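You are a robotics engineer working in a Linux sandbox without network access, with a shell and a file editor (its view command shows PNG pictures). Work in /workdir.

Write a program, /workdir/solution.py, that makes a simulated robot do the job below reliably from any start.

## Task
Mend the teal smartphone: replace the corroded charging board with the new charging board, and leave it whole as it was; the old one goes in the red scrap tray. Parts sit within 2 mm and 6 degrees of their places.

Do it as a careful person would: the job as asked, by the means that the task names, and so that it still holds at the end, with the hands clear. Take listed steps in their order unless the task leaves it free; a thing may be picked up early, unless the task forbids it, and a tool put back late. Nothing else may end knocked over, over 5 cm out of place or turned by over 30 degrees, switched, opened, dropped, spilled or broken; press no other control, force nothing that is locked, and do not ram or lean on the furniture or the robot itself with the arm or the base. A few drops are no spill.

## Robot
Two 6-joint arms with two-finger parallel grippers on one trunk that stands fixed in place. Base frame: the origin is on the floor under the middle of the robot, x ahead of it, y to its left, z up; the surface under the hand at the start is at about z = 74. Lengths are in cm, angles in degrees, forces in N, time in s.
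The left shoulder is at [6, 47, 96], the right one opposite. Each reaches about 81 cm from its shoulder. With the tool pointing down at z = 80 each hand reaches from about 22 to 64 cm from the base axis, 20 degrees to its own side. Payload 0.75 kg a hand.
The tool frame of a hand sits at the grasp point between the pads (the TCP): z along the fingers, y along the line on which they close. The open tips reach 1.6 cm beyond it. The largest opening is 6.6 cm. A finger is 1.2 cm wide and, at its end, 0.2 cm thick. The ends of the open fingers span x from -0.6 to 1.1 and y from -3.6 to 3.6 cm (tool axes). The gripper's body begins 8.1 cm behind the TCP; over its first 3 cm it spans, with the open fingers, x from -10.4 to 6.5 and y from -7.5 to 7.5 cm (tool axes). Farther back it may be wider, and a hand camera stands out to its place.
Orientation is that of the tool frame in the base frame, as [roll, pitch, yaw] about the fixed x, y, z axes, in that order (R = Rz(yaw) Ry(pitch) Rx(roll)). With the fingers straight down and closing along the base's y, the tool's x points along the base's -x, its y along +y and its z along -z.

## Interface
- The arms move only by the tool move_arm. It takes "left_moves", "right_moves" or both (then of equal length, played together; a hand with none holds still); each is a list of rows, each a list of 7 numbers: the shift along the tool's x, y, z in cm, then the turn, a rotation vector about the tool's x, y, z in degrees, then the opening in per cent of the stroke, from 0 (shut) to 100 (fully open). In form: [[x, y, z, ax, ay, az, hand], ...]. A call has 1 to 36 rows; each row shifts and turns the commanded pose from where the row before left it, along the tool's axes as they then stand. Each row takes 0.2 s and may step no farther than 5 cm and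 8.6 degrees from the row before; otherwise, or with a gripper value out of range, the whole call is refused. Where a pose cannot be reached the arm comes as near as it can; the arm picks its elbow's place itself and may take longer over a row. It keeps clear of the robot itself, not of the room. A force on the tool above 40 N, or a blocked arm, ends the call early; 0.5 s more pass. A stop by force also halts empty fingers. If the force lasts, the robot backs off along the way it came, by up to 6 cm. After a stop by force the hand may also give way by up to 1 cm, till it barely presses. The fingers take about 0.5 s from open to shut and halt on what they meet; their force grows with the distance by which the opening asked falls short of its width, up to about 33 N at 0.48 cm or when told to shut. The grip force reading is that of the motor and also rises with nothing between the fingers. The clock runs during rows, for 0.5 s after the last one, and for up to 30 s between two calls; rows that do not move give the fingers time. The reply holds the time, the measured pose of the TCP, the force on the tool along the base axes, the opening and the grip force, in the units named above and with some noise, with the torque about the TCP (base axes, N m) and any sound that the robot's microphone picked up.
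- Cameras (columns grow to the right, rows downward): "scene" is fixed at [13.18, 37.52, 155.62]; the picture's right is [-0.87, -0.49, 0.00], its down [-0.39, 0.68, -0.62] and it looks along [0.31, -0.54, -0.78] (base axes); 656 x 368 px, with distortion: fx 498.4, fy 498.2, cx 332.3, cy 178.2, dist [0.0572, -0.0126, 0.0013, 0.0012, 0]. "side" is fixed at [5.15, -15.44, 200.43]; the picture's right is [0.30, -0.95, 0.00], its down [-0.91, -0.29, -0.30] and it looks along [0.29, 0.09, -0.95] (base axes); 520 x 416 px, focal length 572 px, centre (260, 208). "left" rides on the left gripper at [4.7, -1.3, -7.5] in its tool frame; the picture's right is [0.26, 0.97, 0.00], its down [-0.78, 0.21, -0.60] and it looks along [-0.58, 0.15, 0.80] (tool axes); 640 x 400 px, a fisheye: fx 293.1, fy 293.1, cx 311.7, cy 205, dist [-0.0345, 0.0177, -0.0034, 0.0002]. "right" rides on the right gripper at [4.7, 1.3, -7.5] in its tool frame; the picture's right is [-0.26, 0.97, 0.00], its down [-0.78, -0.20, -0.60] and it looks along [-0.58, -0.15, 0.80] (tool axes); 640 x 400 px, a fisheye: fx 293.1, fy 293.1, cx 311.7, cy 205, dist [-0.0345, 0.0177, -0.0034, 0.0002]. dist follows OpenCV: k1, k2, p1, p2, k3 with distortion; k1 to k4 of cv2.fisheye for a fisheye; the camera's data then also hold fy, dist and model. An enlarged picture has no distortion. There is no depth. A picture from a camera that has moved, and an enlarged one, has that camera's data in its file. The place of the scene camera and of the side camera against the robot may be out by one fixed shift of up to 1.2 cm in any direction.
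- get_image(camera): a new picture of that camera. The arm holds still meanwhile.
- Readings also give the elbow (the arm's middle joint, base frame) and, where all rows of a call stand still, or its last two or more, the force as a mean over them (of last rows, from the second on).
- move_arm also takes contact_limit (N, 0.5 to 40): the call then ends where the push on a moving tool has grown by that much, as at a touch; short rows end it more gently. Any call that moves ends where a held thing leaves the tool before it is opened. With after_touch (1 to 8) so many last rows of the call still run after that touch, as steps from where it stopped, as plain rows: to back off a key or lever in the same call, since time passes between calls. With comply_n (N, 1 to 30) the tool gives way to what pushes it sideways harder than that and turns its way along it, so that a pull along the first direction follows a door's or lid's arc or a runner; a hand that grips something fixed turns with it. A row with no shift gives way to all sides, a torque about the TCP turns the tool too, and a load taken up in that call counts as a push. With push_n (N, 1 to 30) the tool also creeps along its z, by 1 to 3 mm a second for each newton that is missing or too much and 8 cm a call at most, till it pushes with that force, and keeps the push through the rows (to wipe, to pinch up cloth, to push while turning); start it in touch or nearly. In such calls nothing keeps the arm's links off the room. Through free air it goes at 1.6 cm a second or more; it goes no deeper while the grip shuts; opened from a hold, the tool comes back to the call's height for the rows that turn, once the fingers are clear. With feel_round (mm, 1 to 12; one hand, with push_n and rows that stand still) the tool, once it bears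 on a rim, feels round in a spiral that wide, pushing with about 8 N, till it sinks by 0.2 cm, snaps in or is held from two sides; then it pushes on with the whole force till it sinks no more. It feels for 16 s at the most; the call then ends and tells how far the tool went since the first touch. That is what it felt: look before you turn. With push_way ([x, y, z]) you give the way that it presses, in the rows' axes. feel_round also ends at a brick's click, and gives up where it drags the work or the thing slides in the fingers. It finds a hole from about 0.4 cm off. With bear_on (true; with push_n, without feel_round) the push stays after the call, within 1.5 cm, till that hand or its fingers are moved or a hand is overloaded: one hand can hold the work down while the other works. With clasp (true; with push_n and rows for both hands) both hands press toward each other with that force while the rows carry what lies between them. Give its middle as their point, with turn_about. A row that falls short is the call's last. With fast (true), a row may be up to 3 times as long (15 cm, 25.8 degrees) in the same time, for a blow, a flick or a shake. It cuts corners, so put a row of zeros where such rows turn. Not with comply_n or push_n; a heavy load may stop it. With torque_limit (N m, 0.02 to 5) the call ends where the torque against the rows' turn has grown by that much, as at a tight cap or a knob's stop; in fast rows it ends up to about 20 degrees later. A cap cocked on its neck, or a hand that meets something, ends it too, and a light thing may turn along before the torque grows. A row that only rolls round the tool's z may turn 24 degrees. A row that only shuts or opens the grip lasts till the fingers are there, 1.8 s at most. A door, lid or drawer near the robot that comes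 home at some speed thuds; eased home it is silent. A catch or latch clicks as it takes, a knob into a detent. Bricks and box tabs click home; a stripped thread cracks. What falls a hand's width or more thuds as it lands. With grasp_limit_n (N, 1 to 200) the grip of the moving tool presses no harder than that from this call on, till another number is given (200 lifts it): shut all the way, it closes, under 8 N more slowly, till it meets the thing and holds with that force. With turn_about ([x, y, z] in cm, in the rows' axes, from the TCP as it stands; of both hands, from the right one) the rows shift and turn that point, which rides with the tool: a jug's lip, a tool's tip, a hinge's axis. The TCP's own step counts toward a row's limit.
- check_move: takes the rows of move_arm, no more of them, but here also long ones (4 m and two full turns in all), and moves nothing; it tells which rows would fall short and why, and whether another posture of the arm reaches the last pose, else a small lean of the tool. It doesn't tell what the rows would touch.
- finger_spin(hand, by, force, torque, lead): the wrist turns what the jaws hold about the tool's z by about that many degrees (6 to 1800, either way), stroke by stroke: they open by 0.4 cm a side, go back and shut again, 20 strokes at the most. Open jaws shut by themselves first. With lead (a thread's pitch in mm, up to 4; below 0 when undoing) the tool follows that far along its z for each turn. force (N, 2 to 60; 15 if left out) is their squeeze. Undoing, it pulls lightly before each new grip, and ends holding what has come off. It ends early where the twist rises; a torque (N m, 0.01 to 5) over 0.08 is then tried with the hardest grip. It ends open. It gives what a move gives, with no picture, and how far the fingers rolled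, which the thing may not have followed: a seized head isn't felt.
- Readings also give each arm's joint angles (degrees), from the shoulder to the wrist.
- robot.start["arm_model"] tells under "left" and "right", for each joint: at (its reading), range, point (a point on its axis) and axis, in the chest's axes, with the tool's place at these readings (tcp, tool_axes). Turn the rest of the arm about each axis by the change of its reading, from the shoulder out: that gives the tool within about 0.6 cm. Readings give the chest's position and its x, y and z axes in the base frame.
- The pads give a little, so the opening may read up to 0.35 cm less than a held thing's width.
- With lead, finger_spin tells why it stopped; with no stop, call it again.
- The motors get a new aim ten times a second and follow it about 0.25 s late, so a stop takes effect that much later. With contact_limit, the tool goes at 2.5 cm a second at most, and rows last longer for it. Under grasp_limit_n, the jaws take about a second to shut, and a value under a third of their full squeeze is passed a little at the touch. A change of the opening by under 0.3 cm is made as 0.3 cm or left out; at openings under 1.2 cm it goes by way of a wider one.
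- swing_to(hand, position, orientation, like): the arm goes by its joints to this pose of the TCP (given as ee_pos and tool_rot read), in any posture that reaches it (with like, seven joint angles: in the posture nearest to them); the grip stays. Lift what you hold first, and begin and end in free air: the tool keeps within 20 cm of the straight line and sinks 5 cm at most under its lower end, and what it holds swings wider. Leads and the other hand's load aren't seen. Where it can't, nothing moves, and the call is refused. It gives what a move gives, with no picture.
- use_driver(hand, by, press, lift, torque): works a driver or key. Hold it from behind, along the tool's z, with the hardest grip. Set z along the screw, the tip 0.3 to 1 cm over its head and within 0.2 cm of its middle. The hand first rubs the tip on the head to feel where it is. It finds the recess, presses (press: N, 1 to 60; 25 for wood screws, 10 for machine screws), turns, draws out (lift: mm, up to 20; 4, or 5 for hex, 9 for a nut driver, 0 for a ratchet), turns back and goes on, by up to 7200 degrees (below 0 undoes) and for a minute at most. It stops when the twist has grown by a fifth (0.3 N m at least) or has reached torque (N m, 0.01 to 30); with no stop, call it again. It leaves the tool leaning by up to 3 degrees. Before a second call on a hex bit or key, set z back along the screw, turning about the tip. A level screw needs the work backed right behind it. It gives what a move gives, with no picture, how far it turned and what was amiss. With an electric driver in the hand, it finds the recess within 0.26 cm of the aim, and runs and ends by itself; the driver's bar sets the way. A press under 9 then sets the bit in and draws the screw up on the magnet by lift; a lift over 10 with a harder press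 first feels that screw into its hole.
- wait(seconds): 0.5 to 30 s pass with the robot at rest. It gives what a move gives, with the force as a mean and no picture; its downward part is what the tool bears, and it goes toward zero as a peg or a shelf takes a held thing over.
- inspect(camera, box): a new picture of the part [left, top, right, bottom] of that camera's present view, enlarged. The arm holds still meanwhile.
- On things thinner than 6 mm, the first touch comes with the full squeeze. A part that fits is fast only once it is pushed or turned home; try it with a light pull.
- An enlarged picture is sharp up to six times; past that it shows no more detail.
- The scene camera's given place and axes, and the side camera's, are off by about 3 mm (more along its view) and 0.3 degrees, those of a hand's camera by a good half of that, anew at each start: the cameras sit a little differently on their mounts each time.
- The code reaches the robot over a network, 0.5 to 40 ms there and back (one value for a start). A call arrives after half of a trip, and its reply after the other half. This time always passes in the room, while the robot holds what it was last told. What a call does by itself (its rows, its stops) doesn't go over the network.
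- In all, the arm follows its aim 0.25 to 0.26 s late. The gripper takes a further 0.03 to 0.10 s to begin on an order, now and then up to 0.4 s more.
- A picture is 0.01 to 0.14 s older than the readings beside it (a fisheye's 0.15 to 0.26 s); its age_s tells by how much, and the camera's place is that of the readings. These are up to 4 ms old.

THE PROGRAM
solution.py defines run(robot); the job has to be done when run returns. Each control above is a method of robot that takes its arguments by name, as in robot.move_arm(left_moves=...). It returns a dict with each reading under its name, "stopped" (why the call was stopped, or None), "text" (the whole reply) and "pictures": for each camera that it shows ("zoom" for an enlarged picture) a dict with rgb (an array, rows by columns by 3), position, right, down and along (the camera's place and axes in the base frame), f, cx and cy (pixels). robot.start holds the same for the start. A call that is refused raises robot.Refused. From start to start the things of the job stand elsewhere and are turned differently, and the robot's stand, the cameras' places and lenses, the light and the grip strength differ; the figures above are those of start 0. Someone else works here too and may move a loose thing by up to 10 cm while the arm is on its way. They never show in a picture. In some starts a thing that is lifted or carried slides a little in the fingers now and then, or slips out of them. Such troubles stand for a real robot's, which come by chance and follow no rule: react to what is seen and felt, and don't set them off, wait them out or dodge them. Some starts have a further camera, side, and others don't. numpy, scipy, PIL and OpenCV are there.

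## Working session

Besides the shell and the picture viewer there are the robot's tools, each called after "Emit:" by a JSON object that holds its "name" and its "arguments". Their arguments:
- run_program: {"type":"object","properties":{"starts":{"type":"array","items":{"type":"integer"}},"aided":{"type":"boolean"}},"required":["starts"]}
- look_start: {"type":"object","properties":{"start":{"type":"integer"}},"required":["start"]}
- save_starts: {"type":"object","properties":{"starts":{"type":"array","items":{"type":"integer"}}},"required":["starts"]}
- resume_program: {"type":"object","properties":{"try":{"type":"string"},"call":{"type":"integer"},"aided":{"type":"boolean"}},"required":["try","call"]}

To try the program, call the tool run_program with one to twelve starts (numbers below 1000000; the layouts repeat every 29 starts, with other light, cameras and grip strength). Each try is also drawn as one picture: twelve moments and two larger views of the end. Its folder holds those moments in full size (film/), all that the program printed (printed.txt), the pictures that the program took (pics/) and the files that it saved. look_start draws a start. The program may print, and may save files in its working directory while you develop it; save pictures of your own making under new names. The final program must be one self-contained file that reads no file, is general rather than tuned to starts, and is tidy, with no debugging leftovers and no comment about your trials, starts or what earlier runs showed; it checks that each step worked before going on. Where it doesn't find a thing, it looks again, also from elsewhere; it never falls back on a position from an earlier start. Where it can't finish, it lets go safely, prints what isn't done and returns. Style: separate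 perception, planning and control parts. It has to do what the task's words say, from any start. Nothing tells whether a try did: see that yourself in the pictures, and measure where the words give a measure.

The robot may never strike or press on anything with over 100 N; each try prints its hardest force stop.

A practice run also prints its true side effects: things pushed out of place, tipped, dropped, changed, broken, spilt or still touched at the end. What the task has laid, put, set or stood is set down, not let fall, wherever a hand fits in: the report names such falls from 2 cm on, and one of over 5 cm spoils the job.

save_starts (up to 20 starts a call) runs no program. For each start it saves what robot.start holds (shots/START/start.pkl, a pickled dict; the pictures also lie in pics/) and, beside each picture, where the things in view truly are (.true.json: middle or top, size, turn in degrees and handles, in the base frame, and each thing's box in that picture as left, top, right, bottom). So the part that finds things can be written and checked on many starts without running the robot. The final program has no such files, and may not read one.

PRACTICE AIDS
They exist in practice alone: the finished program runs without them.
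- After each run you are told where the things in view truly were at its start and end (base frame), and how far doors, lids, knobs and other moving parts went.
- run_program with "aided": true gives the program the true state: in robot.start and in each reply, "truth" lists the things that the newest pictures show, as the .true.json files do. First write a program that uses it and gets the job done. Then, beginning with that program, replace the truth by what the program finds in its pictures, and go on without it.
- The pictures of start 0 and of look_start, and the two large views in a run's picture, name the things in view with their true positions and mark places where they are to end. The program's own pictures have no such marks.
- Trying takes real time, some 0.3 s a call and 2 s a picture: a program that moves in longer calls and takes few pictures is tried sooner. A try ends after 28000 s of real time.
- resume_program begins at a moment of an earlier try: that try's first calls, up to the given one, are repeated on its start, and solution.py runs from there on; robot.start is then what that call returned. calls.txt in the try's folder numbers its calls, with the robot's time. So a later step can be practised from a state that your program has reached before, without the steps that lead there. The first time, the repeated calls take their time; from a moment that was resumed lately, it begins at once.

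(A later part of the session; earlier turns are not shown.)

```bash
cd /workdir; cat src/d_vision.py
```

```text
# ----------------------------------------------------------------------------- perception

class View:
    """A picture with its lens.  Points are given in the camera's own frame."""

    def __init__(self, picture):
        self.rgb = picture["rgb"]
        self.height, self.width = self.rgb.shape[:2]
        self.focal = np.array([picture["f"], picture.get("fy", picture["f"])], float)
        self.centre = np.array([picture["cx"], picture["cy"]], float) - 0.5
        self.model, self.dist = picture.get("model"), picture.get("dist")
        axes = np.c_[picture["right"], picture["down"], picture["along"]]
        self.pose = pose(picture["position"], Rotation.from_matrix(axes).as_matrix())
        self.smooth = cv2.GaussianBlur(self.rgb.astype(np.float32), (0, 0), 0.8)

    def bend(self, flat):
        k, r2 = self.dist, (flat ** 2).sum(-1, keepdims=True)
        x, y = flat[..., :1], flat[..., 1:]
        skew = np.concatenate([2 * k[2] * x * y + k[3] * (r2 + 2 * x * x),
                               k[2] * (r2 + 2 * y * y) + 2 * k[3] * x * y], -1)
        return flat * (1 + r2 * (k[0] + r2 * (k[1] + r2 * k[4]))) + skew

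    def stretch(self, angle):
        k, a2 = self.dist, angle ** 2
        return 1 + a2 * (k[0] + a2 * (k[1] + a2 * (k[2] + a2 * k[3])))

    def project(self, points):
        if self.model == "fisheye":
            radius = np.linalg.norm(points[..., :2], axis=-1, keepdims=True) + 1e-12
            angle = np.arctan2(radius, points[..., 2:])
            flat = points[..., :2] / radius * angle * self.stretch(angle)
        else:
            flat = points[..., :2] / np.maximum(points[..., 2:], 1e-3)
            if self.model:
                flat = self.bend(np.clip(flat, -1.5, 1.5))
        return flat * self.focal + self.centre

    def rays(self, pixels):
        flat = (pixels - self.centre) / self.focal
        if self.model == "fisheye":
            angle = radius = np.linalg.norm(flat, axis=-1, keepdims=True) + 1e-12
            for _ in range(5):
                angle = radius / self.stretch(angle)
            return np.concatenate([flat / radius * np.sin(angle), np.cos(angle)], -1)
        ideal = flat
        for _ in range(5 if self.model else 0):
            ideal = ideal + flat - self.bend(ideal)
        rays = np.concatenate([ideal, np.ones_like(ideal[..., :1])], -1)
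        return rays / np.linalg.norm(rays, axis=-1, keepdims=True)

    def holds(self, pixels, margin=3):
        inside = (pixels > margin).all(-1) & (pixels < [self.width - 1 - margin, self.height - 1 - margin]).all(-1)
        if self.model == "fisheye":
            inside &= np.linalg.norm((pixels - self.centre) / self.focal, axis=-1) < 1.0
        return inside

    def sample(self, pixels):
        grid = pixels.astype(np.float32).reshape(len(pixels), -1, 2)
        values = cv2.remap(self.smooth, grid[..., 0], grid[..., 1], cv2.INTER_LINEAR, borderMode=cv2.BORDER_REPLICATE)
        return values.reshape(*pixels.shape[:-1], 3)


def enlarge(robot, camera, lens, points, least):
    """A new, enlarged picture of a square that holds these points, given in the camera's frame, as far as it can."""
    pixels = np.clip(lens.project(points), 0, [lens.width, lens.height])
    half = np.clip(np.ptp(pixels, axis=0).max() / 2 + 8, least / 2, lens.height / 2)
    middle = np.clip((pixels.min(0) + pixels.max(0)) / 2, half, [lens.width - half, lens.height - half])
    return View(robot.inspect(camera=camera, box=[int(v) for v in np.r_[middle - half, middle + half]])["pictures"]["zoom"])


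def cast(scene, rays):
    """Depth, colour and index of the body that each camera ray meets first in a list of (body, pose)."""
    depth, colour, which = np.full(len(rays), np.inf), np.tile(BENCH_GREY, (len(rays), 1)), np.full(len(rays), -1)
    for index, (body, place) in enumerate(scene):
        back = inverse(place)
        d, c = body.cast(back[:3, 3], rays @ back[:3, :3].T)
        nearer = d < depth
        depth[nearer], colour[nearer], which[nearer] = d[nearer], c[nearer], index
    return depth, colour, which


def tone(colour):
    return np.log(colour + 18.0)


class Edges:
    """The visible edge points of some bodies in one view, with the edge strength across each of them."""

    STRIDE = 0.5

    def __init__(self, view, scene, targets, frame, reach, limit=900, vague=()):
        self.view = view
        points = np.concatenate([apply(scene[i][1], scene[i][0].points) for i in targets])
        tangents = np.concatenate([scene[i][0].tangents @ scene[i][1][:3, :3].T for i in targets])
        pixels = view.project(points)
        keep = np.flatnonzero(view.holds(pixels, 5) & (points[:, 2] > 1))
        keep = keep[np.random.default_rng(0).permutation(len(keep))[:3 * limit]]
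        points, tangents, pixels = points[keep], tangents[keep], pixels[keep]
        self.index = keep  # DEV
        along = view.project(points + 0.01 * tangents) - pixels
        normals = along[:, ::-1] * [1, -1] / (np.linalg.norm(along, axis=1, keepdims=True) + 1e-12)
        offsets = np.array([0, -1.3, 1.3, -5.0, 5.0])
        probes = pixels[None] + offsets[:, None, None] * normals[None]
        depth, colour, which = cast(scene, view.rays(probes.reshape(-1, 2)))
        depth, colour, which = depth.reshape(5, -1), colour.reshape(5, -1, 3), which.reshape(5, -1)
        distance = np.linalg.norm(points, axis=1)
        contrast = tone(colour[2]) - tone(colour[1])
        good = (depth[0] > distance - 0.01) & ~np.isin(which, vague).any(0)
        good &= np.linalg.norm(contrast, axis=1) > 0.55
        keep = np.flatnonzero(good)[:limit]
        self.points = apply(inverse(frame), points[keep])
        self.index = self.index[keep]  # DEV
        self.pixels, self.normals = pixels[keep], normals[keep]
        self.scale = view.focal[0] / np.median(distance[keep]) if len(keep) else 1.0
        self.count = len(keep)
        self.span = int(np.ceil((reach * self.scale + 2) / self.STRIDE))
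        if self.count:
            self.measure(contrast[keep])

    def measure(self, contrast):
        steps = np.arange(-self.span - 3, self.span + 4) * self.STRIDE
        sideways = self.normals[:, None, ::-1] * [1, -1]
        line = self.pixels[:, None] + steps[None, :, None] * self.normals[:, None]
        values = sum(self.view.sample(line + k * sideways) for k in (-1.5, 0, 1.5)) / 3
        size = np.linalg.norm(contrast, axis=1)[:, None]
        way = (contrast / size)[:, None]
        change = tone(values[:, 6:]) - tone(values[:, :-6])
        match = (change * way).sum(2)
        stray = np.linalg.norm(change - match[..., None] * way, axis=2)
        self.strength = np.tanh(np.maximum(match - 0.6 * stray, 0) / (0.45 * np.minimum(size, 1.6)))
        self.slope = ((values[:, 5:-1] - values[:, 1:-5]) * np.sign(way)).sum(2)

    def shifts(self, frame):
        """How far each point has moved across its edge, in pixels, with the bodies at this pose."""
        return ((self.view.project(apply(frame, self.points)) - self.pixels) * self.normals).sum(1)

    def jacobian(self, frame):
        base = self.shifts(frame)
        return base, np.stack([(self.shifts(frame @ nudge(d * 1e-3)) - base) * 1e3 for d in np.eye(6)], 1)

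    def nearest(self, shifts, window):
        """For each point the best edge near its present shift: its place in pixels, and its strength."""
        rows = np.arange(self.count)
        steps = np.arange(-self.span, self.span + 1) * self.STRIDE
        weighted = self.strength * np.exp(-0.5 * ((steps - shifts[:, None]) / window) ** 2)
        index = np.clip(weighted.argmax(1), 1, 2 * self.span - 1)
        strength = self.strength[rows, index]
        for _ in range(3):
            around = np.stack([self.slope[rows, index + k] for k in (0, -1, 1)])
            index = np.clip(index + np.array([0, -1, 1])[around.argmax(0)], 1, 2 * self.span - 1)
        a, b, c = (self.slope[rows, index + k] for k in (-1, 0, 1))
        fine = np.clip(0.5 * (a - c) / np.minimum(a - 2 * b + c, -1e-6), -0.6, 0.6)
        return steps[index] + fine * self.STRIDE, strength


class Fit:
    """The motion that brings some bodies to where a view shows them, and the share of their edges found there."""

    def __init__(self, motion, support=0.0, count=0):
        self.motion, self.support, self.count = motion, support, count


def sweep(edges, frame, reach, twist, depth):
    """The best shift and turn in the frame's own plane, and shift along the line of sight, out of a grid."""
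    cell = max(reach / 10, 1.0 / edges.scale)
    line = np.arange(-int(reach / cell), int(reach / cell) + 1) * cell
    grid = np.stack(np.meshgrid(line, line), -1).reshape(-1, 2)
    radius, distance = np.linalg.norm(edges.points[:, :2], axis=1).max(), np.linalg.norm(frame[:3, 3])
    turns = int(min(8, np.radians(twist) * radius / cell + 0.5))
    layers = int(min(2, depth / distance * radius / cell + 0.5))
    rows = np.arange(min(edges.count, 300))
    strength = maximum_filter1d(edges.strength[rows], max(1, int(cell * edges.scale / edges.STRIDE)), axis=1)
    moved = grid @ edges.jacobian(frame)[1][rows, :2].T
    best, best_score = frame, -1.0
    for layer in np.arange(-layers, layers + 1) / max(layers, 1):
        for share in np.arange(-turns, turns + 1) / max(turns, 1):
            lifted = pose(frame[:3, 3] * layer * depth / distance) @ frame
            shifts = edges.shifts(lifted @ pose(yaw=share * twist))[rows] + moved
            index = np.clip((shifts / edges.STRIDE + edges.span + 0.5).astype(int), 0, 2 * edges.span)
            score = strength[rows, index].sum(1)
            score *= 1 - 0.08 * (grid ** 2).sum(1) / reach ** 2 - 0.04 * share ** 2 - 0.03 * layer ** 2
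            if score.max() > best_score:
                best, best_score = lifted @ pose([*grid[score.argmax()], 0], yaw=share * twist), score.max()
    return best


def polish(edges, frame, prior, spread, windows):
    """Robust least squares on the edge distances, with the pose held to its prior by the given spread."""
    stiffness = np.diag(1.0 / np.asarray(spread, float) ** 2)
    for window in windows:
        shifts, jacobian = edges.jacobian(frame)
        places, strength = edges.nearest(shifts, window)
        misses = places - shifts
        weights = strength * np.exp(-0.5 * (misses / window) ** 2) * (strength > 0.2) / (4.0 * window) ** 2
        normal = stiffness + jacobian.T @ (jacobian * weights[:, None])
        pull = jacobian.T @ (weights * misses) - stiffness @ step_of(inverse(prior) @ frame)
        frame = frame @ nudge(np.linalg.solve(normal, pull))
    return frame, float(np.mean((np.abs(misses) < max(1.5, 0.025 * edges.scale)) & (strength > 0.3)))


def fit(view, movers, others, vague, pivot, spread, reach=0.3, twist=0.0):
    """Match some bodies to a view.  All bodies come as (body, pose), in the frame in which the view has its pose.

    The others and the vague ones hide what lies behind them, and no edge next to a vague one is used.
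    The spread (three shifts, three turns) says how far the movers may be off, along and about the pivot's axes.
    """
    camera = inverse(view.pose)
    prior = frame = camera @ pivot
    still = [(body, camera @ place) for body, place in [*others, *vague]]
    unsure = len(movers) + len(others) + np.arange(len(vague))
    depth, stages = min(spread[2], reach), []
    while reach > 0.22:
        stages.append((reach, twist, depth))
        reach, twist, depth = reach / 4, twist / 4, depth / 2
    for reach, twist, depth in [*stages, (0.12, 0, 0), (0.04, 0, 0)]:
        scene = [(body, frame @ inverse(pivot) @ place) for body, place in movers] + still
        edges = Edges(view, scene, range(len(movers)), frame, 1.6 * reach + 0.05 * twist, vague=unsure)
        if edges.count < 8:
            return Fit(np.eye(4))
        if reach > 0.22:
            frame = sweep(edges, frame, reach, twist, depth)
        widest = max(1.5, (0.15 if reach > 0.22 else 0.3) * reach * edges.scale)
        frame, support = polish(edges, frame, prior, spread, np.geomspace(widest, max(1.0, widest / 3), 5))
    return Fit(rigid(view.pose @ frame @ inverse(pivot)), support, edges.count)


def from_above(view, height, middle, radius, cell):
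    """The tones of a square on a level plane, as a view shows them, and where it shows them."""
    line = np.arange(-int(radius / cell), int(radius / cell) + 1) * cell
    grid = np.stack([*np.meshgrid(middle[0] + line, middle[1] + line), np.full((len(line),) * 2, height)], -1)
    points = apply(inverse(view.pose), grid)
    pixels = view.project(points)
    seen = view.holds(pixels) & (points[..., 2] > 0.4 * np.linalg.norm(points, axis=-1))
    return tone(view.sample(pixels)), seen


def likely_places(view, body, lift, middle, radius, count=4, yaws=None):
    """Level poses, the likeliest first, at which a body raised by lift looks like a patch of the view."""
    size = body.high[:2] - body.low[:2]
    cell = max(0.1, np.sqrt(size.prod()) / 28)
    x, y = (np.arange(-n, n + 1) * cell for n in (size / 2 / cell + 3).astype(int))
    rays = np.stack([*np.meshgrid(x, y), np.full((len(y), len(x)), -500.0)], -1).reshape(-1, 3)
    rays /= np.linalg.norm(rays, axis=1, keepdims=True)
    colours = cast([(body, pose(-body.middle - [0, 0, 500]))], rays)[1].reshape(len(y), len(x), 3)
    pattern = cv2.GaussianBlur(tone(colours).astype(np.float32), (0, 0), 0.8)
    pattern -= pattern.mean((0, 1))
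    tones, seen = from_above(view, 0.75 * body.high[2] + 0.25 * body.low[2] + lift, middle, 1.42 * radius + size.max() / 2, cell)
    if not seen.any():
        return []
    tones[~seen] = np.median(tones[seen], 0)
    tones = cv2.GaussianBlur(tones, (0, 0), 0.6)
    centre, found = (len(tones) - 1) / 2, []
    step = 10 if size.max() < 6 else 6
    for yaw in np.arange(0, 360, step) if yaws is None else yaws:
        turned = cv2.warpAffine(tones, cv2.getRotationMatrix2D((centre, centre), float(yaw), 1), tones.shape[:2],
                                borderMode=cv2.BORDER_REPLICATE)
        spread = (cv2.blur(turned ** 2, (len(x), len(y))) - cv2.blur(turned, (len(x), len(y))) ** 2).sum(2)
        match = sum(cv2.filter2D(turned[..., k], -1, pattern[..., k]) for k in range(3)) / (len(x) * len(y))
        score = 2 * match / (spread + pattern.var((0, 1)).sum())
        for row, column in np.argwhere((score == cv2.dilate(score, np.ones((9, 9)))) & (score > 0.2)):
            offset = turn([0, 0, yaw])[:2, :2] @ (np.array([column, row]) - centre) * cell
            if np.abs(offset).max() < radius:
                found.append((score[row, column], middle[:2] + offset, yaw))
    places = []
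    for _, spot, yaw in sorted(found, key=lambda entry: -entry[0]):
        if len(places) < count and all(np.linalg.norm(spot - other) > 0.4 * size.min() or abs(wrap(yaw - turned)) > 50
                                       for other, turned in places):
            places.append((spot, yaw))
    return [pose([*spot, lift], yaw=yaw) @ pose([*-body.middle[:2], 0]) for spot, yaw in places]


def likeness(view, body, place, others=(), vague=()):
    """How well the colours on and round a body agree with a view, from -1 to 1."""
    x, y = (np.linspace(body.low[k] - 0.3, body.high[k] + 0.3, 70) for k in (0, 1))
    camera = inverse(view.pose)
    grid = np.stack([*np.meshgrid(x, y), np.full((70, 70), body.high[2])], -1).reshape(-1, 3)
    pixels = view.project(apply(camera @ place, grid))
    _, colours, which = cast([(b, camera @ p) for b, p in [(body, place), *others, *vague]], view.rays(pixels))
    seen = view.holds(pixels) & (which <= len(others))
    if (seen & (which == 0)).sum() < 400:
        return 0.0
    drawn, shown = (tones - tones.mean(0) for tones in (tone(colours[seen]), tone(view.sample(pixels))[seen]))
    return float(2 * (drawn * shown).sum() / ((drawn ** 2).sum() + (shown ** 2).sum()))


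def half_turned(body, place):
    return place @ pose(body.middle, yaw=180) @ pose(-body.middle)


def bare_bench(view, middle, radius, cell):
    """Which cells of a square about the holder this view shows as empty bench top."""
    tones, seen = from_above(view, BENCH, middle, radius, cell)
    tones = cv2.GaussianBlur(tones, (0, 0), 1.0)
    steep = np.sqrt(sum((np.gradient(tones, cell, axis=k) ** 2).sum(2) for k in (0, 1)))
    colourless = np.ptp(tones - np.median(tones[seen], 0), axis=2) < 0.25 if seen.any() else seen
    count, labels = cv2.connectedComponents((seen & colourless & (steep < 0.12)).astype(np.uint8), connectivity=4)
    line = (np.arange(len(tones)) - len(tones) // 2) * cell
    outside = np.maximum(np.abs(line + middle[0])[None] - HOLDER.high[0], np.abs(line + middle[1])[:, None] - HOLDER.high[1])
    ring = (outside > 0) & (outside < 6) & (labels > 0)
    free = np.zeros(seen.shape, bool)
    if ring.sum() * cell ** 2 > 10:
        brightness = tones[ring].sum(1)
        usual = np.median(tones[ring][brightness >= np.median(brightness)], 0)
        for label in np.flatnonzero(np.bincount(labels.ravel())[1:] * cell ** 2 > 15) + 1:
            difference = np.median(tones[labels == label], 0) - usual
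            if np.ptp(difference) < 0.08 and abs(difference.mean()) < 0.3:
                free |= labels == label
    return free


def marks_on_bench(view, scene, middle, radius, cell=0.1):
    """The points of a square of the bench top that a view shows past the scene, and which of them look unlike it."""
    tones, seen = from_above(view, BENCH, middle, radius, cell)
    line = (np.arange(len(tones)) - len(tones) // 2) * cell
    points = np.stack([*np.meshgrid(middle[0] + line, middle[1] + line), np.full(seen.shape, BENCH)], -1)
    seen &= cv2.erode(in_sight(view.pose, scene, points.reshape(-1, 3)).reshape(seen.shape).astype(np.uint8),
                      np.ones((13, 13))) > 0
    if seen.sum() < 100:
        return np.zeros((0, 3)), np.zeros(0, bool)
    difference = tones[seen] - np.percentile(tones[seen], 60, axis=0)
    return points[seen], (np.ptp(difference, axis=1) > 0.2) | (np.abs(difference.mean(1)) > 0.6)


def in_sight(camera, scene, points):
    """Which points no body of the scene hides from a camera at this pose."""
    rays = points - camera[:3, 3]
    distance = np.linalg.norm(rays, axis=1)
    depth = cast([(body, pose(-camera[:3, 3]) @ place) for body, place in scene], rays / distance[:, None])[0]
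    return depth > distance


def find_holder(robot):
    """The holder's pose in the base frame, and the fixed cameras' views in the holder's frame."""
    body, found = PHONE_IN_HOLDER, []
    for name, picture in robot.start["pictures"].items():
        view, fixed, best = View(picture), name not in ("left", "right"), (0.0, None)
        slack = 0.5 if fixed else 3.0
        for place in likely_places(view, body, 75.4, np.array([42.0, 0.0]), 30, count=2):
            result = fit(view, [(body, place)], [], [], place, [1.5, 1.5, 0.6 * slack, slack, slack, 5], 2.0, 5)
            for option in (result.motion @ place, half_turned(body, result.motion @ place)):
                score = likeness(view, body, option) * result.support
                if score > best[0]:
                    best = score, option
        if best[0] > 0.15:
            found.append((best[0] + 0.5 * fixed, best[1], view if fixed else None))
    if not found:
        raise Trouble("the phone in its holder is not to be seen")
    holder = max(found, key=lambda entry: entry[0])[1]
    views = []
    for _, place, view in found:
        if view and np.linalg.norm((place - holder)[:3, 3]) < 3:
            view.pose = inverse(pose(place[:3, 3], yaw=yaw_of(holder))) @ view.pose
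            views.append(view)
    return pose(holder[:3, 3], yaw=yaw_of(holder)), views
```

```bash
cd /workdir; cat src/i_bench.py src/j_plan.py
```

```text
# ----------------------------------------------------------------------------- what lies on the bench

class Thing:
    """A body with its pose in the holder's frame, or with the hand that holds it."""

    def __init__(self, name, body, place=None, two_sided=False):
        self.name, self.body, self.place, self.two_sided = name, body, place, two_sided
        self.hand, self.in_hand, self.seated, self.lost = None, None, place is not None, False

    @property
    def pose(self):
        return self.hand.tip @ self.in_hand if self.hand else self.place

    @property
    def middle(self):
        return apply(self.pose, self.body.middle)

    @property
    def wide(self):
        """Whether its size in a picture tells how far away it is."""
        return self.body.high[1] - self.body.low[1] > 3

    def corners(self, margin=0.0):
        low, high = self.body.low - [margin, margin, 0], self.body.high + [margin, margin, 0]
        return np.stack(np.meshgrid(*zip(low, high)), -1).reshape(-1, 3)

    def base(self):
        return self.corners()[::2]

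    def move(self, motion):
        if self.hand:
            self.in_hand = rigid(inverse(self.hand.tip) @ motion @ self.pose)
        else:
            self.place = rigid(motion @ self.place)


class Part(Thing):
    """A part of the phone; its body is drawn where it sits in the phone.

    The finger tips take it at grip, heading yaw, where it is width wide and leaves them play to open in the phone.
    Outside the phone they go down till they stand at the level of its sole.
    It is let go hover above its seat, and then pushed home at the points listed in presses.
    """

    def __init__(self, name, body, grip, yaw, width, play, hover, presses=(), sole=None, squeeze=200, **options):
        super().__init__(name, body, **{"place": np.eye(4), **options})
        self.grip, self.yaw, self.width, self.play = np.array(grip, float), yaw, width, play
        self.hover, self.presses, self.squeeze = hover, presses, squeeze
        self.sole, self.lean = body.low[2] if sole is None else sole, 0

    def hold(self, lean):
        """The pose of the finger tips on the part."""
        slant = np.sin(np.radians(lean))
        return pose(self.grip + turn([0, 0, self.yaw]) @ [0.4 * slant, 0, 0.5 * abs(slant)], attitude(self.yaw, lean))

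    @property
    def over_holder(self):
        return bool((np.abs(self.middle[:2]) < HOLDER.high[:2] + 1).all())


class Bench:
    """The things of the job, and how pictures tell where they are."""

    def __init__(self):
        on_board = dict(grip=(-5.2, -2.02, 0.5), yaw=0, width=0.73, play=0.77, hover=0.3, sole=0.45)
        self.old = Part("corroded board", OLD_BOARD, **on_board)
        self.new = Part("new board", NEW_BOARD, **on_board, place=None)
        self.stack = [
            Part("link cable", CABLE, (2.65, -0.8, 0.5), 0, 1.4, 0.8, 0.25, [(2.65, -0.8), (-4.55, -0.8)], two_sided=True),
            Part("battery", BATTERY, (-0.9, 0, 0.66), 0, 4.4, 0.8, 0.3),
            Part("loudspeaker", SPEAKER, (-5, 1.55, 0.75), 0, 1.5, 0.7, 0.25, two_sided=True),
            Part("connector guard", GUARD, (-5, -0.55, 0.88), -90, 1.7, 0.6, 0.2, [(-4.8, -0.55)], two_sided=True),
            Part("charging coil", COIL, (-0.8, 0, 0.78), 0, 5.0, 0.8, 0.5, squeeze=12, two_sided=True),
            Part("back cover", COVER, (-1.5, 0, 0.65), 0, 5.8, 0.8, 0.4, [(0, 0)])]
        self.holder, self.frame = Thing("holder", HOLDER, np.eye(4)), Thing("frame", FRAME, np.eye(4))
        self.tray, self.pad = Thing("scrap tray", TRAY, two_sided=True), Thing("pad", PAD)
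        self.holder.seated = False
        self.things = [self.holder, self.frame, self.old, self.new, *self.stack, self.tray, self.pad]

    def phone(self):
        return [thing for thing in self.things if thing.seated]

    def known(self):
        return [thing for thing in self.things if thing.pose is not None and not thing.lost]

    def held_by(self, hand):
        return next((thing for thing in self.things if thing.hand is hand), None)

    def surroundings(self, hand, movers=()):
        """The other things as two lists of (body, pose): those whose outline is sure, and the rest."""
        rest = [thing for thing in self.known() if thing not in movers]
        loose = [thing for thing in rest if isinstance(thing, Part) and not thing.seated and (thing.hand or thing.over_holder)]
        return ([(thing.body, thing.pose) for thing in rest if thing not in loose],
                [(thing.body, thing.pose) for thing in loose] + (hand.fingers() if hand else []))

    def match(self, hand, view, movers, pivot, spread, reach, twist):
        return fit(view, [(thing.body, thing.pose) for thing in movers], *self.surroundings(hand, movers),
                   pivot, spread, reach, twist)

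    def anchor(self, hand, view, reach):
        """Correct the hand's pose by where a view shows the holder, and the phone's by its play in the holder."""
        pivot = pose([*np.clip(hand.tip[:2, 3], -5, 5), 0.3])
        for reach in (reach, 2.5 * reach):
            result = self.match(hand, view, [self.holder, *self.phone()], pivot,
                                [reach, reach, reach, 3, 3, 3], reach, 3 * min(reach, 2))
            if result.support > 0.45 and result.count > 120:
                break
        else:
            return False
        hand.correct(result.motion)
        view.pose = hand.camera
        result = self.match(hand, view, [self.holder], pivot, [0.05, 0.05, 0.05, 0.5, 0.5, 0.5], 0.15, 0)
        if result.support > 0.6 and result.count > 150:
            hand.correct(result.motion)
            view.pose = hand.camera
        result = self.match(hand, view, self.phone(), self.frame.place, [0.05, 0.05, 0.001, 0.01, 0.01, 0.3], 0.15, 0)
        if result.support > 0.55 and result.count > 80:
            for thing in self.phone():
                thing.move(result.motion)
        return True

    def measure(self, hand, view, thing, reach, twist, rise, tilt):
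        """Correct a thing's pose by a view.  It may be off by reach and twist, and up or down by rise and tilt."""
        if not thing.wide:
            rise, tilt = 0.005, min(tilt, 0.3)
        pivot = thing.pose @ pose(thing.body.middle)
        result = self.match(hand, view, [thing], pivot, [reach, reach, rise, tilt, tilt, max(twist, 1)], reach, twist)
        found = result.support > 0.5 and result.count >= 16
        if found:
            thing.move(result.motion)
        return found

    def resembles(self, hand, view, thing):
        return likeness(view, thing.body, thing.pose, *self.surroundings(hand, [thing]))

    def identify(self, hand, view, thing, lifts, middle, radius):
        """How well a view shows a thing at best, and at what pose; its last known place is not used."""
        others, vague = self.surroundings(hand, [thing])
        reach = float(np.clip(0.15 * np.linalg.norm((thing.body.high - thing.body.low)[:2]), 0.5, 2))
        spread = [reach, reach, 0.3, 1.0, 1.0, 6] if thing.wide else [reach, reach, 0.02, 0.3, 0.3, 6]
        heading = 0.0 if thing.place is None else yaw_of(thing.place)
        best = 0.0, None
        for lift in lifts:
            for place in likely_places(view, thing.body, lift, middle, radius):
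                result = fit(view, [(thing.body, place)], others, vague, place @ pose(thing.body.middle), spread, reach, 6)
                options = sorted([result.motion @ place, half_turned(thing.body, result.motion @ place)],
                                 key=lambda option: abs(wrap(yaw_of(option) - heading)))
                for option in options[:1] if thing.two_sided else options:
                    score = likeness(view, thing.body, option, others, vague) * min(1.0, result.support / 0.65)
                    if score > best[0]:
                        best = score, option
        return best


# ----------------------------------------------------------------------------- planning

REACH = 57.0
LEANS = (0, 5, -5, 10, -10, 15, -15, 20, -20)


def easiest_lean(hand, tips):
    """The least lean with which a hand reaches all the poses tips(lean), and by how much it then overreaches."""
    best = 0, np.inf
    for lean in LEANS:
        excess = max((hand.stretch(tip) for tip in tips(lean)), default=0) - REACH
        if excess < best[1] - 0.3:
            best = lean, excess
        if excess <= 0:
            break
    return best


def lean_for(hand, part, places):
    return easiest_lean(hand, lambda lean: [place @ part.hold(lean) for place in places])


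def vantage(hand, point, height, rotation=attitude()):
    """A pose in reach from which the camera looks down on a point, or on the bench as near to it as can be."""
    tip = pose([*point[:2], height], rotation)
    toward = (apply(hand.base, hand.arm.chain.shoulder) - tip[:3, 3]) * [1, 1, 0]
    for _ in range(40):
        if hand.arm.chain.stretch(hand.tool_for(tip)) < REACH:
            break
        tip[:3, 3] += toward / np.linalg.norm(toward)
    return tip


def grid_over(outline):
    """Points on the bench top that fill a rectangle."""
    along, across = (share.reshape(-1, 1) for share in np.meshgrid(*[np.linspace(0, 1, 12)] * 2))
    points = outline[0] + along * (outline[1] - outline[0]) + across * (outline[3] - outline[0])
    return np.c_[points, np.full(len(points), BENCH)]


def sidelong(hand, part, tip, outline):
    """A pose near a given one from which the camera sees most of a rectangle on the bench, past the held part."""
    points, best = grid_over(outline), (-np.inf, tip)
    for back in (-4, -2, 0, 2, 4):
        for side in (-8, -5, 0, 5, 8):
            option = pose(turn([0, 0, yaw_of(tip) + 180]) @ [back, side, 0]) @ tip
            motion = option @ inverse(hand.tip)
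            camera = motion @ hand.camera
            scene = [(body, motion @ place) for body, place in [(part.body, part.pose), *hand.fingers()]]
            seen = in_sight(camera, scene, points) & hand.lens.holds(hand.lens.project(apply(inverse(camera), points)))
            score = seen.mean() - 0.01 * np.hypot(back, side)
            if score > best[0] and hand.stretch(option) < REACH + 1:
                best = score, option
    return best[1]


def footprint(part, place, margin):
    """The outline, on the bench, of a part with the fingers opened on it."""
    fingers = apply(part.hold(0), [(x, y * (part.width / 2 + 0.8), 0) for x in (-0.6, 0.6) for y in (-1, 1)])
    points = np.r_[part.corners(), fingers]
    (x0, y0), (x1, y1) = points.min(0)[:2] - margin, points.max(0)[:2] + margin
    return apply(place, [(x0, y0, 0), (x1, y0, 0), (x1, y1, 0), (x0, y1, 0)])[:, :2]


def on_bench(part, spot, yaw, level=BENCH):
    return pose([*spot, level], yaw=yaw) @ pose(-np.r_[part.body.middle[:2], part.body.low[2]])


class FreeSpace:
    """A map of the bench top that was seen to be bare, with the places set aside for parts."""

    RADIUS, CELL = 36.0, 0.25

    def __init__(self):
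        self.line = np.arange(-int(self.RADIUS / self.CELL), int(self.RADIUS / self.CELL) + 1) * self.CELL
        self.bare = np.zeros((len(self.line),) * 2, bool)
        self.spots = {}

    def add(self, view):
        self.bare |= bare_bench(view, np.zeros(2), self.RADIUS, self.CELL)

    def block(self, points):
        """Note that something lies on these points."""
        marks = np.zeros(self.bare.shape, np.uint8)
        for point in points:
            cv2.circle(marks, np.rint(point[:2] / self.CELL + len(marks) // 2).astype(int).tolist(), 4, 1, -1)
        self.bare &= marks == 0

    def paint(self, mask, outline, origin, value):
        cv2.fillConvexPoly(mask, cv2.convexHull(np.rint(outline / self.CELL + origin).astype(np.int32)), value)

    def without(self, part, things):
        """The cells that a part may cover."""
        free = cv2.erode(self.bare.astype(np.uint8), np.ones((3, 3)), borderValue=0)
        outlines = [footprint(other, place, 0.3) for other, place in self.spots.items() if other is not part]
        outlines += [apply(thing.pose, thing.corners(1.0))[:, :2] for thing in things
                     if thing is not part and not thing.hand]
        for outline in outlines:
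            self.paint(free, outline, len(free) // 2, 0)
        return free

    def find(self, part, things, reachers, near):
        """A pose on the bare bench for a part, close to a point and in reach of each (hand, lean)."""
        taken, options = 1.0 - self.without(part, things).astype(np.float32), []
        spots = np.stack(np.meshgrid(self.line, self.line), -1)
        for yaw in (0, 90, -90):
            place, stamp = on_bench(part, (0, 0), yaw), np.zeros((81, 81), np.uint8)
            self.paint(stamp, footprint(part, place, 0.5), 40, 1)
            cost = np.linalg.norm(spots - near[:2], axis=2) + 6.0 * (yaw != 0)
            cost[cv2.filter2D(taken, -1, stamp.astype(np.float32), borderType=cv2.BORDER_REPLICATE) > 0.5] = np.inf
            for hand, lean in reachers:
                wrist = apply(hand.base @ hand.tool_for(place @ part.hold(lean)), hand.arm.chain.wrist)
                offset = wrist - apply(hand.base, hand.arm.chain.shoulder)
                stretch = np.hypot(np.linalg.norm(spots + offset[:2], axis=2), offset[2])
                cost += 4 * np.maximum(stretch - (REACH - 2), 0)
                from_trunk = np.linalg.norm(spots + (wrist - hand.base[:3, 3])[:2], axis=2)
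                cost += 2 * np.maximum(27 - from_trunk, 0)
                cost[(stretch > REACH + 1) | (stretch < 28)] = np.inf
            place = on_bench(part, spots.reshape(-1, 2)[cost.argmin()], yaw)
            if all(hand.stretch(place @ part.hold(lean)) < np.inf for hand, lean in reachers):
                options.append((cost.min(), place))
        cost, place = min(options, key=lambda option: option[0], default=(np.inf, None))
        return place if cost < np.inf else None


def tray_plan(tray, part, hands):
    """The hand, the place in the tray and the lean of the fingers with which a part is best laid there."""
    fingers = [(x, y, -2.6) for x in (-1.3, 1.3) for y in np.array([-1, 1]) * (part.width / 2 + 2.0)]
    options = []
    for x, y, yaw in itertools.product(np.arange(-4, 4.1), np.arange(-2, 2.1), range(-90, 91, 30)):
        place = on_bench(part, apply(tray.place, [x, y, 0])[:2], yaw, BENCH + 0.4)
        for lean in range(0, 41, 10):
            tip = place @ part.hold(lean)
            outline = apply(inverse(tray.place), np.r_[apply(place, part.base()), apply(tip, fingers)])
            if (np.abs(outline[:, :2]) < TRAY.high[:2] - 0.9).all():
                for hand in hands:
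                    excess = max(hand.arm.chain.stretch(hand.tool_for(raised(tip, 2))) - REACH, 0)
                    cost = 0.5 * np.hypot(x, y) + abs(yaw) / 60 + (lean / 10) ** 2 + 5 * excess + 8 * (hand is not hands[0])
                    options.append((cost, hand, place, lean))
    for _, hand, place, lean in sorted(options, key=lambda option: option[0]):
        if hand.stretch(place @ part.hold(lean)) < REACH + 2:
            return hand, place, lean
    raise Trouble("the scrap tray is out of reach")
```

```bash
cd /workdir; cat src/k_handling.py
```

```text
class Handling:
    """Looking for things, and taking, setting down, seating and pressing one part."""

    def __init__(self, robot):
        self.robot, self.bench, self.space = robot, Bench(), FreeSpace()
        self.hands, self.active = [], None

    # ---- getting about

    def cruise(self, part=None):
        """The height of the finger tips at which they, and a part in them, pass over everything."""
        top = max(apply(thing.pose, thing.corners())[:, 2].max() for thing in self.bench.known() if thing is not part)
        if part and part.hand:
            return top + 0.9 + part.hand.tip[2, 3] - apply(part.pose, part.corners())[:, 2].min()
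        return top + 1.5

    def retire(self, hand):
        """Take a hand up and to its own side, out of the other's way."""
        if hand.tip[2, 3] < 8:
            hand.rise(8 - hand.tip[2, 3], pace=2.0)
        hand.arm.opening = 100.0
        shoulder = hand.arm.chain.shoulder
        hand.arm.follow(hand.arm.line(pose(shoulder * [1, 0.8, 1] + [30, 0, 0], attitude()), 4.0), rest=2)

    def use(self, hand):
        if self.active not in (None, hand):
            self.retire(self.active)
        self.active = hand
        if not hand.anchored:
            self.orient(hand)

    # ---- looking

    def orient(self, hand):
        """Find the holder with a hand's camera for the first time."""
        bench = self.bench
        hand.arm.opening = 100.0
        for point, height in (((-5, 0), 14), ((-8, 0), 18), ((-3, 0), 10)):
            hand.travel(vantage(hand, point, height), height)
            hand.calibrate()
            view = hand.look()
            body = Body([solid for thing in [bench.holder, *bench.phone()] for solid in thing.body.solids])
            for place in likely_places(view, body, 0.0, np.zeros(2), 8, count=2, yaws=range(-12, 13, 4)):
                hand.correct(place)
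                view.pose = hand.camera
                if bench.anchor(hand, view, 1.2):
                    hand.anchored = True
                    return view
                hand.correct(inverse(place))
                view.pose = hand.camera
        raise Trouble(f"the {hand.side} hand's camera does not find the holder")

    def search(self, thing, near):
        """Look for a thing from one place after another."""
        bench, thing.lost = self.bench, True
        lifts = [0.0] if thing is bench.tray else [BENCH - thing.body.low[2]] + [-0.6] * (thing is bench.new)
        load = bench.held_by(self.active)
        stops = [near[:2] + offset for offset in itertools.product((0, -8, 8), (0, 10, -10))]
        stops += [point for point in np.array(list(itertools.product((-18, -8, 3), (12, 0, -12))))
                  if np.abs(point - near[:2]).max() > 12]
        best = 0.35, None
        for point in stops:
            hand = self.active
            if load:
                tip = vantage(hand, point, self.cruise(load), hand.tip[:3, :3])
            else:
                hand = min(self.hands, key=lambda other: np.linalg.norm(vantage(other, point, 8)[:2, 3] - point)
                           + 4 * (other is not self.active))
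                self.use(hand)
                hand.arm.opening, tip = 100.0, vantage(hand, point, 8)
            hand.travel(tip, min(tip[2, 3], 6))
            best = max(best, bench.identify(hand, hand.look(), thing, lifts, point, 14), key=lambda entry: entry[0])
            log("search", thing.name, *best)  # DEV
            if best[0] > 0.55:
                break
        if best[1] is None:
            raise Trouble(f"the {thing.name} is not to be seen")
        thing.place, thing.seated, thing.lost = best[1], False, False

    def phone_view(self, hand):
        """A picture of the part of the phone round the fingers, by which the hand's pose is corrected."""
        middle = np.clip(hand.tip[:3, 3], [-4, -1, 0.5], [2, 1, 0.5])
        view = hand.look([middle + (x, y, 0) for x in (-4.2, 4.2) for y in (-4.6, 4.6)])
        if not self.bench.anchor(hand, view, 0.3 if hand.tip[2, 3] < 2.5 else 0.7):
            raise Trouble("the holder is not to be seen")
        return view

    def watch(self, hand, part, reach):
        """Look at a part under the fingers; it may be off by reach."""
        bench = self.bench
        if part.over_holder:
            view = self.phone_view(hand)
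            if not (part.seated and part.presses):
                bench.measure(hand, view, part, 0.4 * reach, 5 * reach, 0.1 * reach, 1.5 * reach)
            return
        view = hand.look(apply(part.place, part.corners(reach + 0.2)))
        found = bench.measure(hand, view, part, reach, 10 * reach, 0.3 * reach, 1.5 * reach)
        log("resembles", part.name, bench.resembles(hand, view, part))  # DEV
        if not found or reach > 0.5 and bench.resembles(hand, view, part) < 0.25:
            part.lost = True
            raise Trouble(f"the {part.name} is not where it was")

    def spot_is_clear(self, hand, part, place):
        """Look, from beside it, whether the bench is still bare where a held part is to go."""
        outline = footprint(part, place, 0.2)
        tip = place @ inverse(part.in_hand)
        tip[2, 3] = self.cruise(part)
        hand.travel(sidelong(hand, part, tip, outline), tip[2, 3])
        points, marked = marks_on_bench(hand.look(), sum(self.bench.surroundings(hand), []), outline.mean(0), 9)
        inside = Delaunay(outline).find_simplex(points[:, :2]) >= 0
        log("spot check", part.name, int(inside.sum()), int((marked & inside).sum()), int(marked.sum()))  # DEV
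        if (marked & inside).sum() < 3:
            return True
        self.space.block(points[marked])
        return False

    # ---- handling one part

    def pick(self, hand, part, lean):
        self.use(hand)
        part.lean, hold = lean, part.hold(lean)
        play = part.play if part.over_holder else min(1.4, STROKE - part.width)
        hand.arm.opening = min(100.0, 100 * (part.width + play) / STROKE)
        clear = part.body.high[2] - part.grip[2] + 0.4
        hand.travel(raised(part.place @ hold, clear + 2.2), self.cruise())
        self.watch(hand, part, 1.0)
        hand.go(raised(part.place @ hold, clear + 0.2), pace=1.0)
        for _ in range(2):
            self.approach(hand, part, clear, 0.15)
            if np.abs(self.grip_error(hand, part)[:2]).max() < 0.13:
                break
        if part.over_holder:
            self.reach_in(hand, part)
        else:
            self.stand_by(hand, part)
        hand.grip(0, part.squeeze)
        log("grip", lean, self.grip_error(hand, part), hand)  # DEV
        if not self.grips(hand, part):
            self.adjust_grip(hand, part)
            raise Trouble(f"the fingers did not close on the {part.name}")
        taken = step_of(inverse(part.place @ hold) @ hand.tip) * [1, 0, 1, 0, 1, 0]
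        part.hand, part.in_hand, part.seated = hand, inverse(hold @ nudge(taken)), False
        start = hand.tip
        for height, pace in ((0.45, 0.15), (1.0, 0.2), (2.0, 0.35), (3.0, 0.5), (4.0, 0.5)):
            hand.go(raised(start, height), pace, learn=0.0)
            log("lift", height, hand.tip[:3, 3] - start[:3, 3])  # DEV
            if hand.tip[2, 3] - start[2, 3] > 0.6:
                return self.check_grip(part)
        raise Trouble(f"the {part.name} does not come loose")

    def grips(self, hand, part):
        return abs(hand.arm.gap - (part.width - 0.1)) < 0.2

    def check_grip(self, part):
        if not self.grips(part.hand, part):
            raise Trouble(f"the {part.name} slipped out of the fingers")

    def adjust_grip(self, hand, part):
        """After a grip that closed on something else, aim a little higher; after one that missed, a little lower."""
        if part.seated:
            part.grip[2] += 0.05 * np.sign(hand.arm.gap - part.width)
        hand.grip(part.width + part.play)

    def grip_error(self, hand, part):
        """How far the finger tips are from their place on a part: along them, across them and downward."""
        level = inverse(part.hold(0))
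        return (level @ inverse(part.place) @ hand.tip - level @ part.hold(part.lean))[:3, 3]

    def approach(self, hand, part, height, upright):
        points = [(0, sign * part.width / 2, 0) for sign in (-1, 1)]
        hand.settle(raised(part.place @ part.hold(part.lean), height), points, 0.12, upright, tries=3)
        self.watch(hand, part, 0.3)
        log("pick", part.name, height, self.grip_error(hand, part), hand)  # DEV

    def reach_in(self, hand, part):
        """Bring the open fingers to a part in the phone, by sight."""
        for _ in range(4):
            self.approach(hand, part, 0.0, 0.06)
            if (np.abs(self.grip_error(hand, part)) < [0.2, 0.2, 0.08]).all():
                return

    def stand_by(self, hand, part):
        """Stand the open fingers down on either side of a part, which tells just how low it lies."""
        for _ in range(3):
            hand.step(raised(part.place @ part.hold(part.lean), part.sole - part.grip[2] + 0.2), learn=0.0)
            hand.touch()
            sole = apply(part.place, [*part.grip[:2], part.sole])
            rise = hand.lowest - sole[2]
            log("touch", rise, hand)  # DEV
            if rise > 0.7:
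                part.lost = True
                raise Trouble(f"something is in the way of the fingers at the {part.name}")
            sight = sole - hand.camera[:3, 3]
            part.move(pose(sight * rise / sight[2]))
            hand.arm.send([], rest=1)
            self.bench.measure(hand, hand.look(apply(part.place, part.corners(0.5))), part, 0.3, 3, 0.01, 0.5)
            if (np.abs(self.grip_error(hand, part)[:2]) < [0.25, 0.45]).all():
                return
            hand.rise(0.5, pace=0.25)

    def let_go(self, hand, part, opening):
        part.place, part.hand = part.pose, None
        hand.grip(opening)

    def tip_for(self, part, place, tilt=0.0):
        """The pose of the finger tips that puts a held part at a pose, or stands it there on its edge by a tilt."""
        tip = place @ inverse(part.in_hand) @ pose(rotation=turn([0, -tilt, 0]))
        level, tilted = (apply(where, part.corners())[:, 2].min() for where in (place, tip @ part.in_hand))
        return raised(tip, level - tilted)

    def set_down(self, part, place, tilt=0.0):
        """Set a held part down at a pose; False if it meets something above that."""
        hand, tip = part.hand, self.tip_for(part, place, tilt)
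        hand.travel(raised(tip, 1.2), self.cruise(part))
        self.check_grip(part)
        hand.step(raised(tip, 0.25), learn=0.0)
        hand.touch()
        rise = hand.tip[2, 3] - tip[2, 3]
        log("set", part.name, rise, hand)  # DEV
        if rise > 0.4:
            hand.rise(1.5, pace=0.4)
            return False
        hand.correct(pose([0, 0, rise]))
        self.let_go(hand, part, part.width + 1.2)
        part.place = pose((part.middle - apply(place, part.body.middle)) * [1, 1, 0]) @ place
        hand.rise(0.8, pace=0.3)
        hand.rise(2.4, rest=2)
        self.watch(hand, part, 0.7)
        log("lies", part.name, part.middle, yaw_of(part.place), tilt_of(part.place))  # DEV
        return True

    def seat_errors(self, part):
        """How far the lower corners of a part are from where they sit in the phone."""
        return apply(inverse(self.bench.frame.place) @ part.pose, part.base()) - part.base()

    def seat(self, part):
        """Line a held part up just above its seat, and let it go."""
        bench, hand = self.bench, part.hand
        hand.travel(raised(bench.frame.place @ inverse(part.in_hand), part.hover + 1.2), self.cruise(part))
        for attempt in range(14):
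            self.check_grip(part)
            view = self.phone_view(hand)
            if not any(bench.measure(hand, view, part, reach, 10 * reach, 0.1 * reach, 3 * reach)
                       for reach in ((0.4, 1.0) if attempt == 0 else (0.2, 0.5, 1.0))):
                raise Trouble(f"the {part.name} is not to be seen in the fingers")
            errors = self.seat_errors(part)
            off, above = np.linalg.norm(errors[:, :2], axis=1).max(), errors[:, 2].mean() - part.hover
            log("seat", part.name, errors.mean(0), off, step_of(inverse(part.hold(part.lean)) @ inverse(part.in_hand)))  # DEV
            if off < 0.06 + 0.004 * attempt and above < 0.12:
                break
            height = part.hover + (0.4 if attempt == 0 else 0.0)
            hand.settle(raised(bench.frame.place, height) @ inverse(part.in_hand), apply(part.in_hand, part.base()),
                        0.15 if attempt == 0 else 0.05, 0.1, tries=2 if attempt == 0 else 5)
        else:
            raise Trouble(f"the {part.name} cannot be lined up with its seat")
        self.let_go(hand, part, part.width + part.play)
        hand.rise(0.6, pace=0.2)

    def is_seated(self, hand, part):
        """Draw the hand back and look how a part lies in the phone."""
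        bench = self.bench
        hand.arm.opening = 100.0
        hand.rise(2.0, rest=2)
        part.place, part.seated = bench.frame.place.copy(), False
        view = self.phone_view(hand)
        found = any(bench.measure(hand, view, part, reach, 12 * reach, 0.3 * reach, 6 * reach) for reach in (0.4, 1.2))
        errors = self.seat_errors(part)
        log("check", part.name, found, errors.mean(0), np.linalg.norm(errors[:, :2], axis=1).max(), errors[:, 2].max())  # DEV
        truth()  # DEV
        part.lost = not found
        part.seated = found and np.linalg.norm(errors[:, :2], axis=1).max() < 0.2
        return part.seated

    def press(self, hand, part, point):
        """Push a part home with the shut finger tips; True if it clicks."""
        top = pose([*point, part.body.high[2]])
        lean = easiest_lean(hand, lambda lean: [self.bench.frame.place @ top @ pose(rotation=attitude(0, lean))])[0]
        slant = np.sin(np.radians(lean))
        spot = self.bench.frame.place @ top @ pose([0.5 * np.sign(slant) * np.cos(np.radians(lean)), 0, 0.5 * abs(slant)], attitude(0, lean))
        hand.arm.opening = 0.0
        hand.travel(raised(spot, 1.5), self.cruise())
        hand.grip(0)
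        self.phone_view(hand)
        hand.settle(raised(spot, 0.4), [(0, 0, 0)], 0.1, 0.15)
        clicked = False
        for depth in (0.2, 0.8, 1.4, 2.0, 2.6, 3.2):
            hand.go(raised(spot, -depth), 0.25, learn=0.0)
            log("press", lean, depth, hand)  # DEV
            clicked = "click" in hand.arm.heard
            if clicked:
                break
        hand.rise(0.8, pace=0.3)
        return clicked
```

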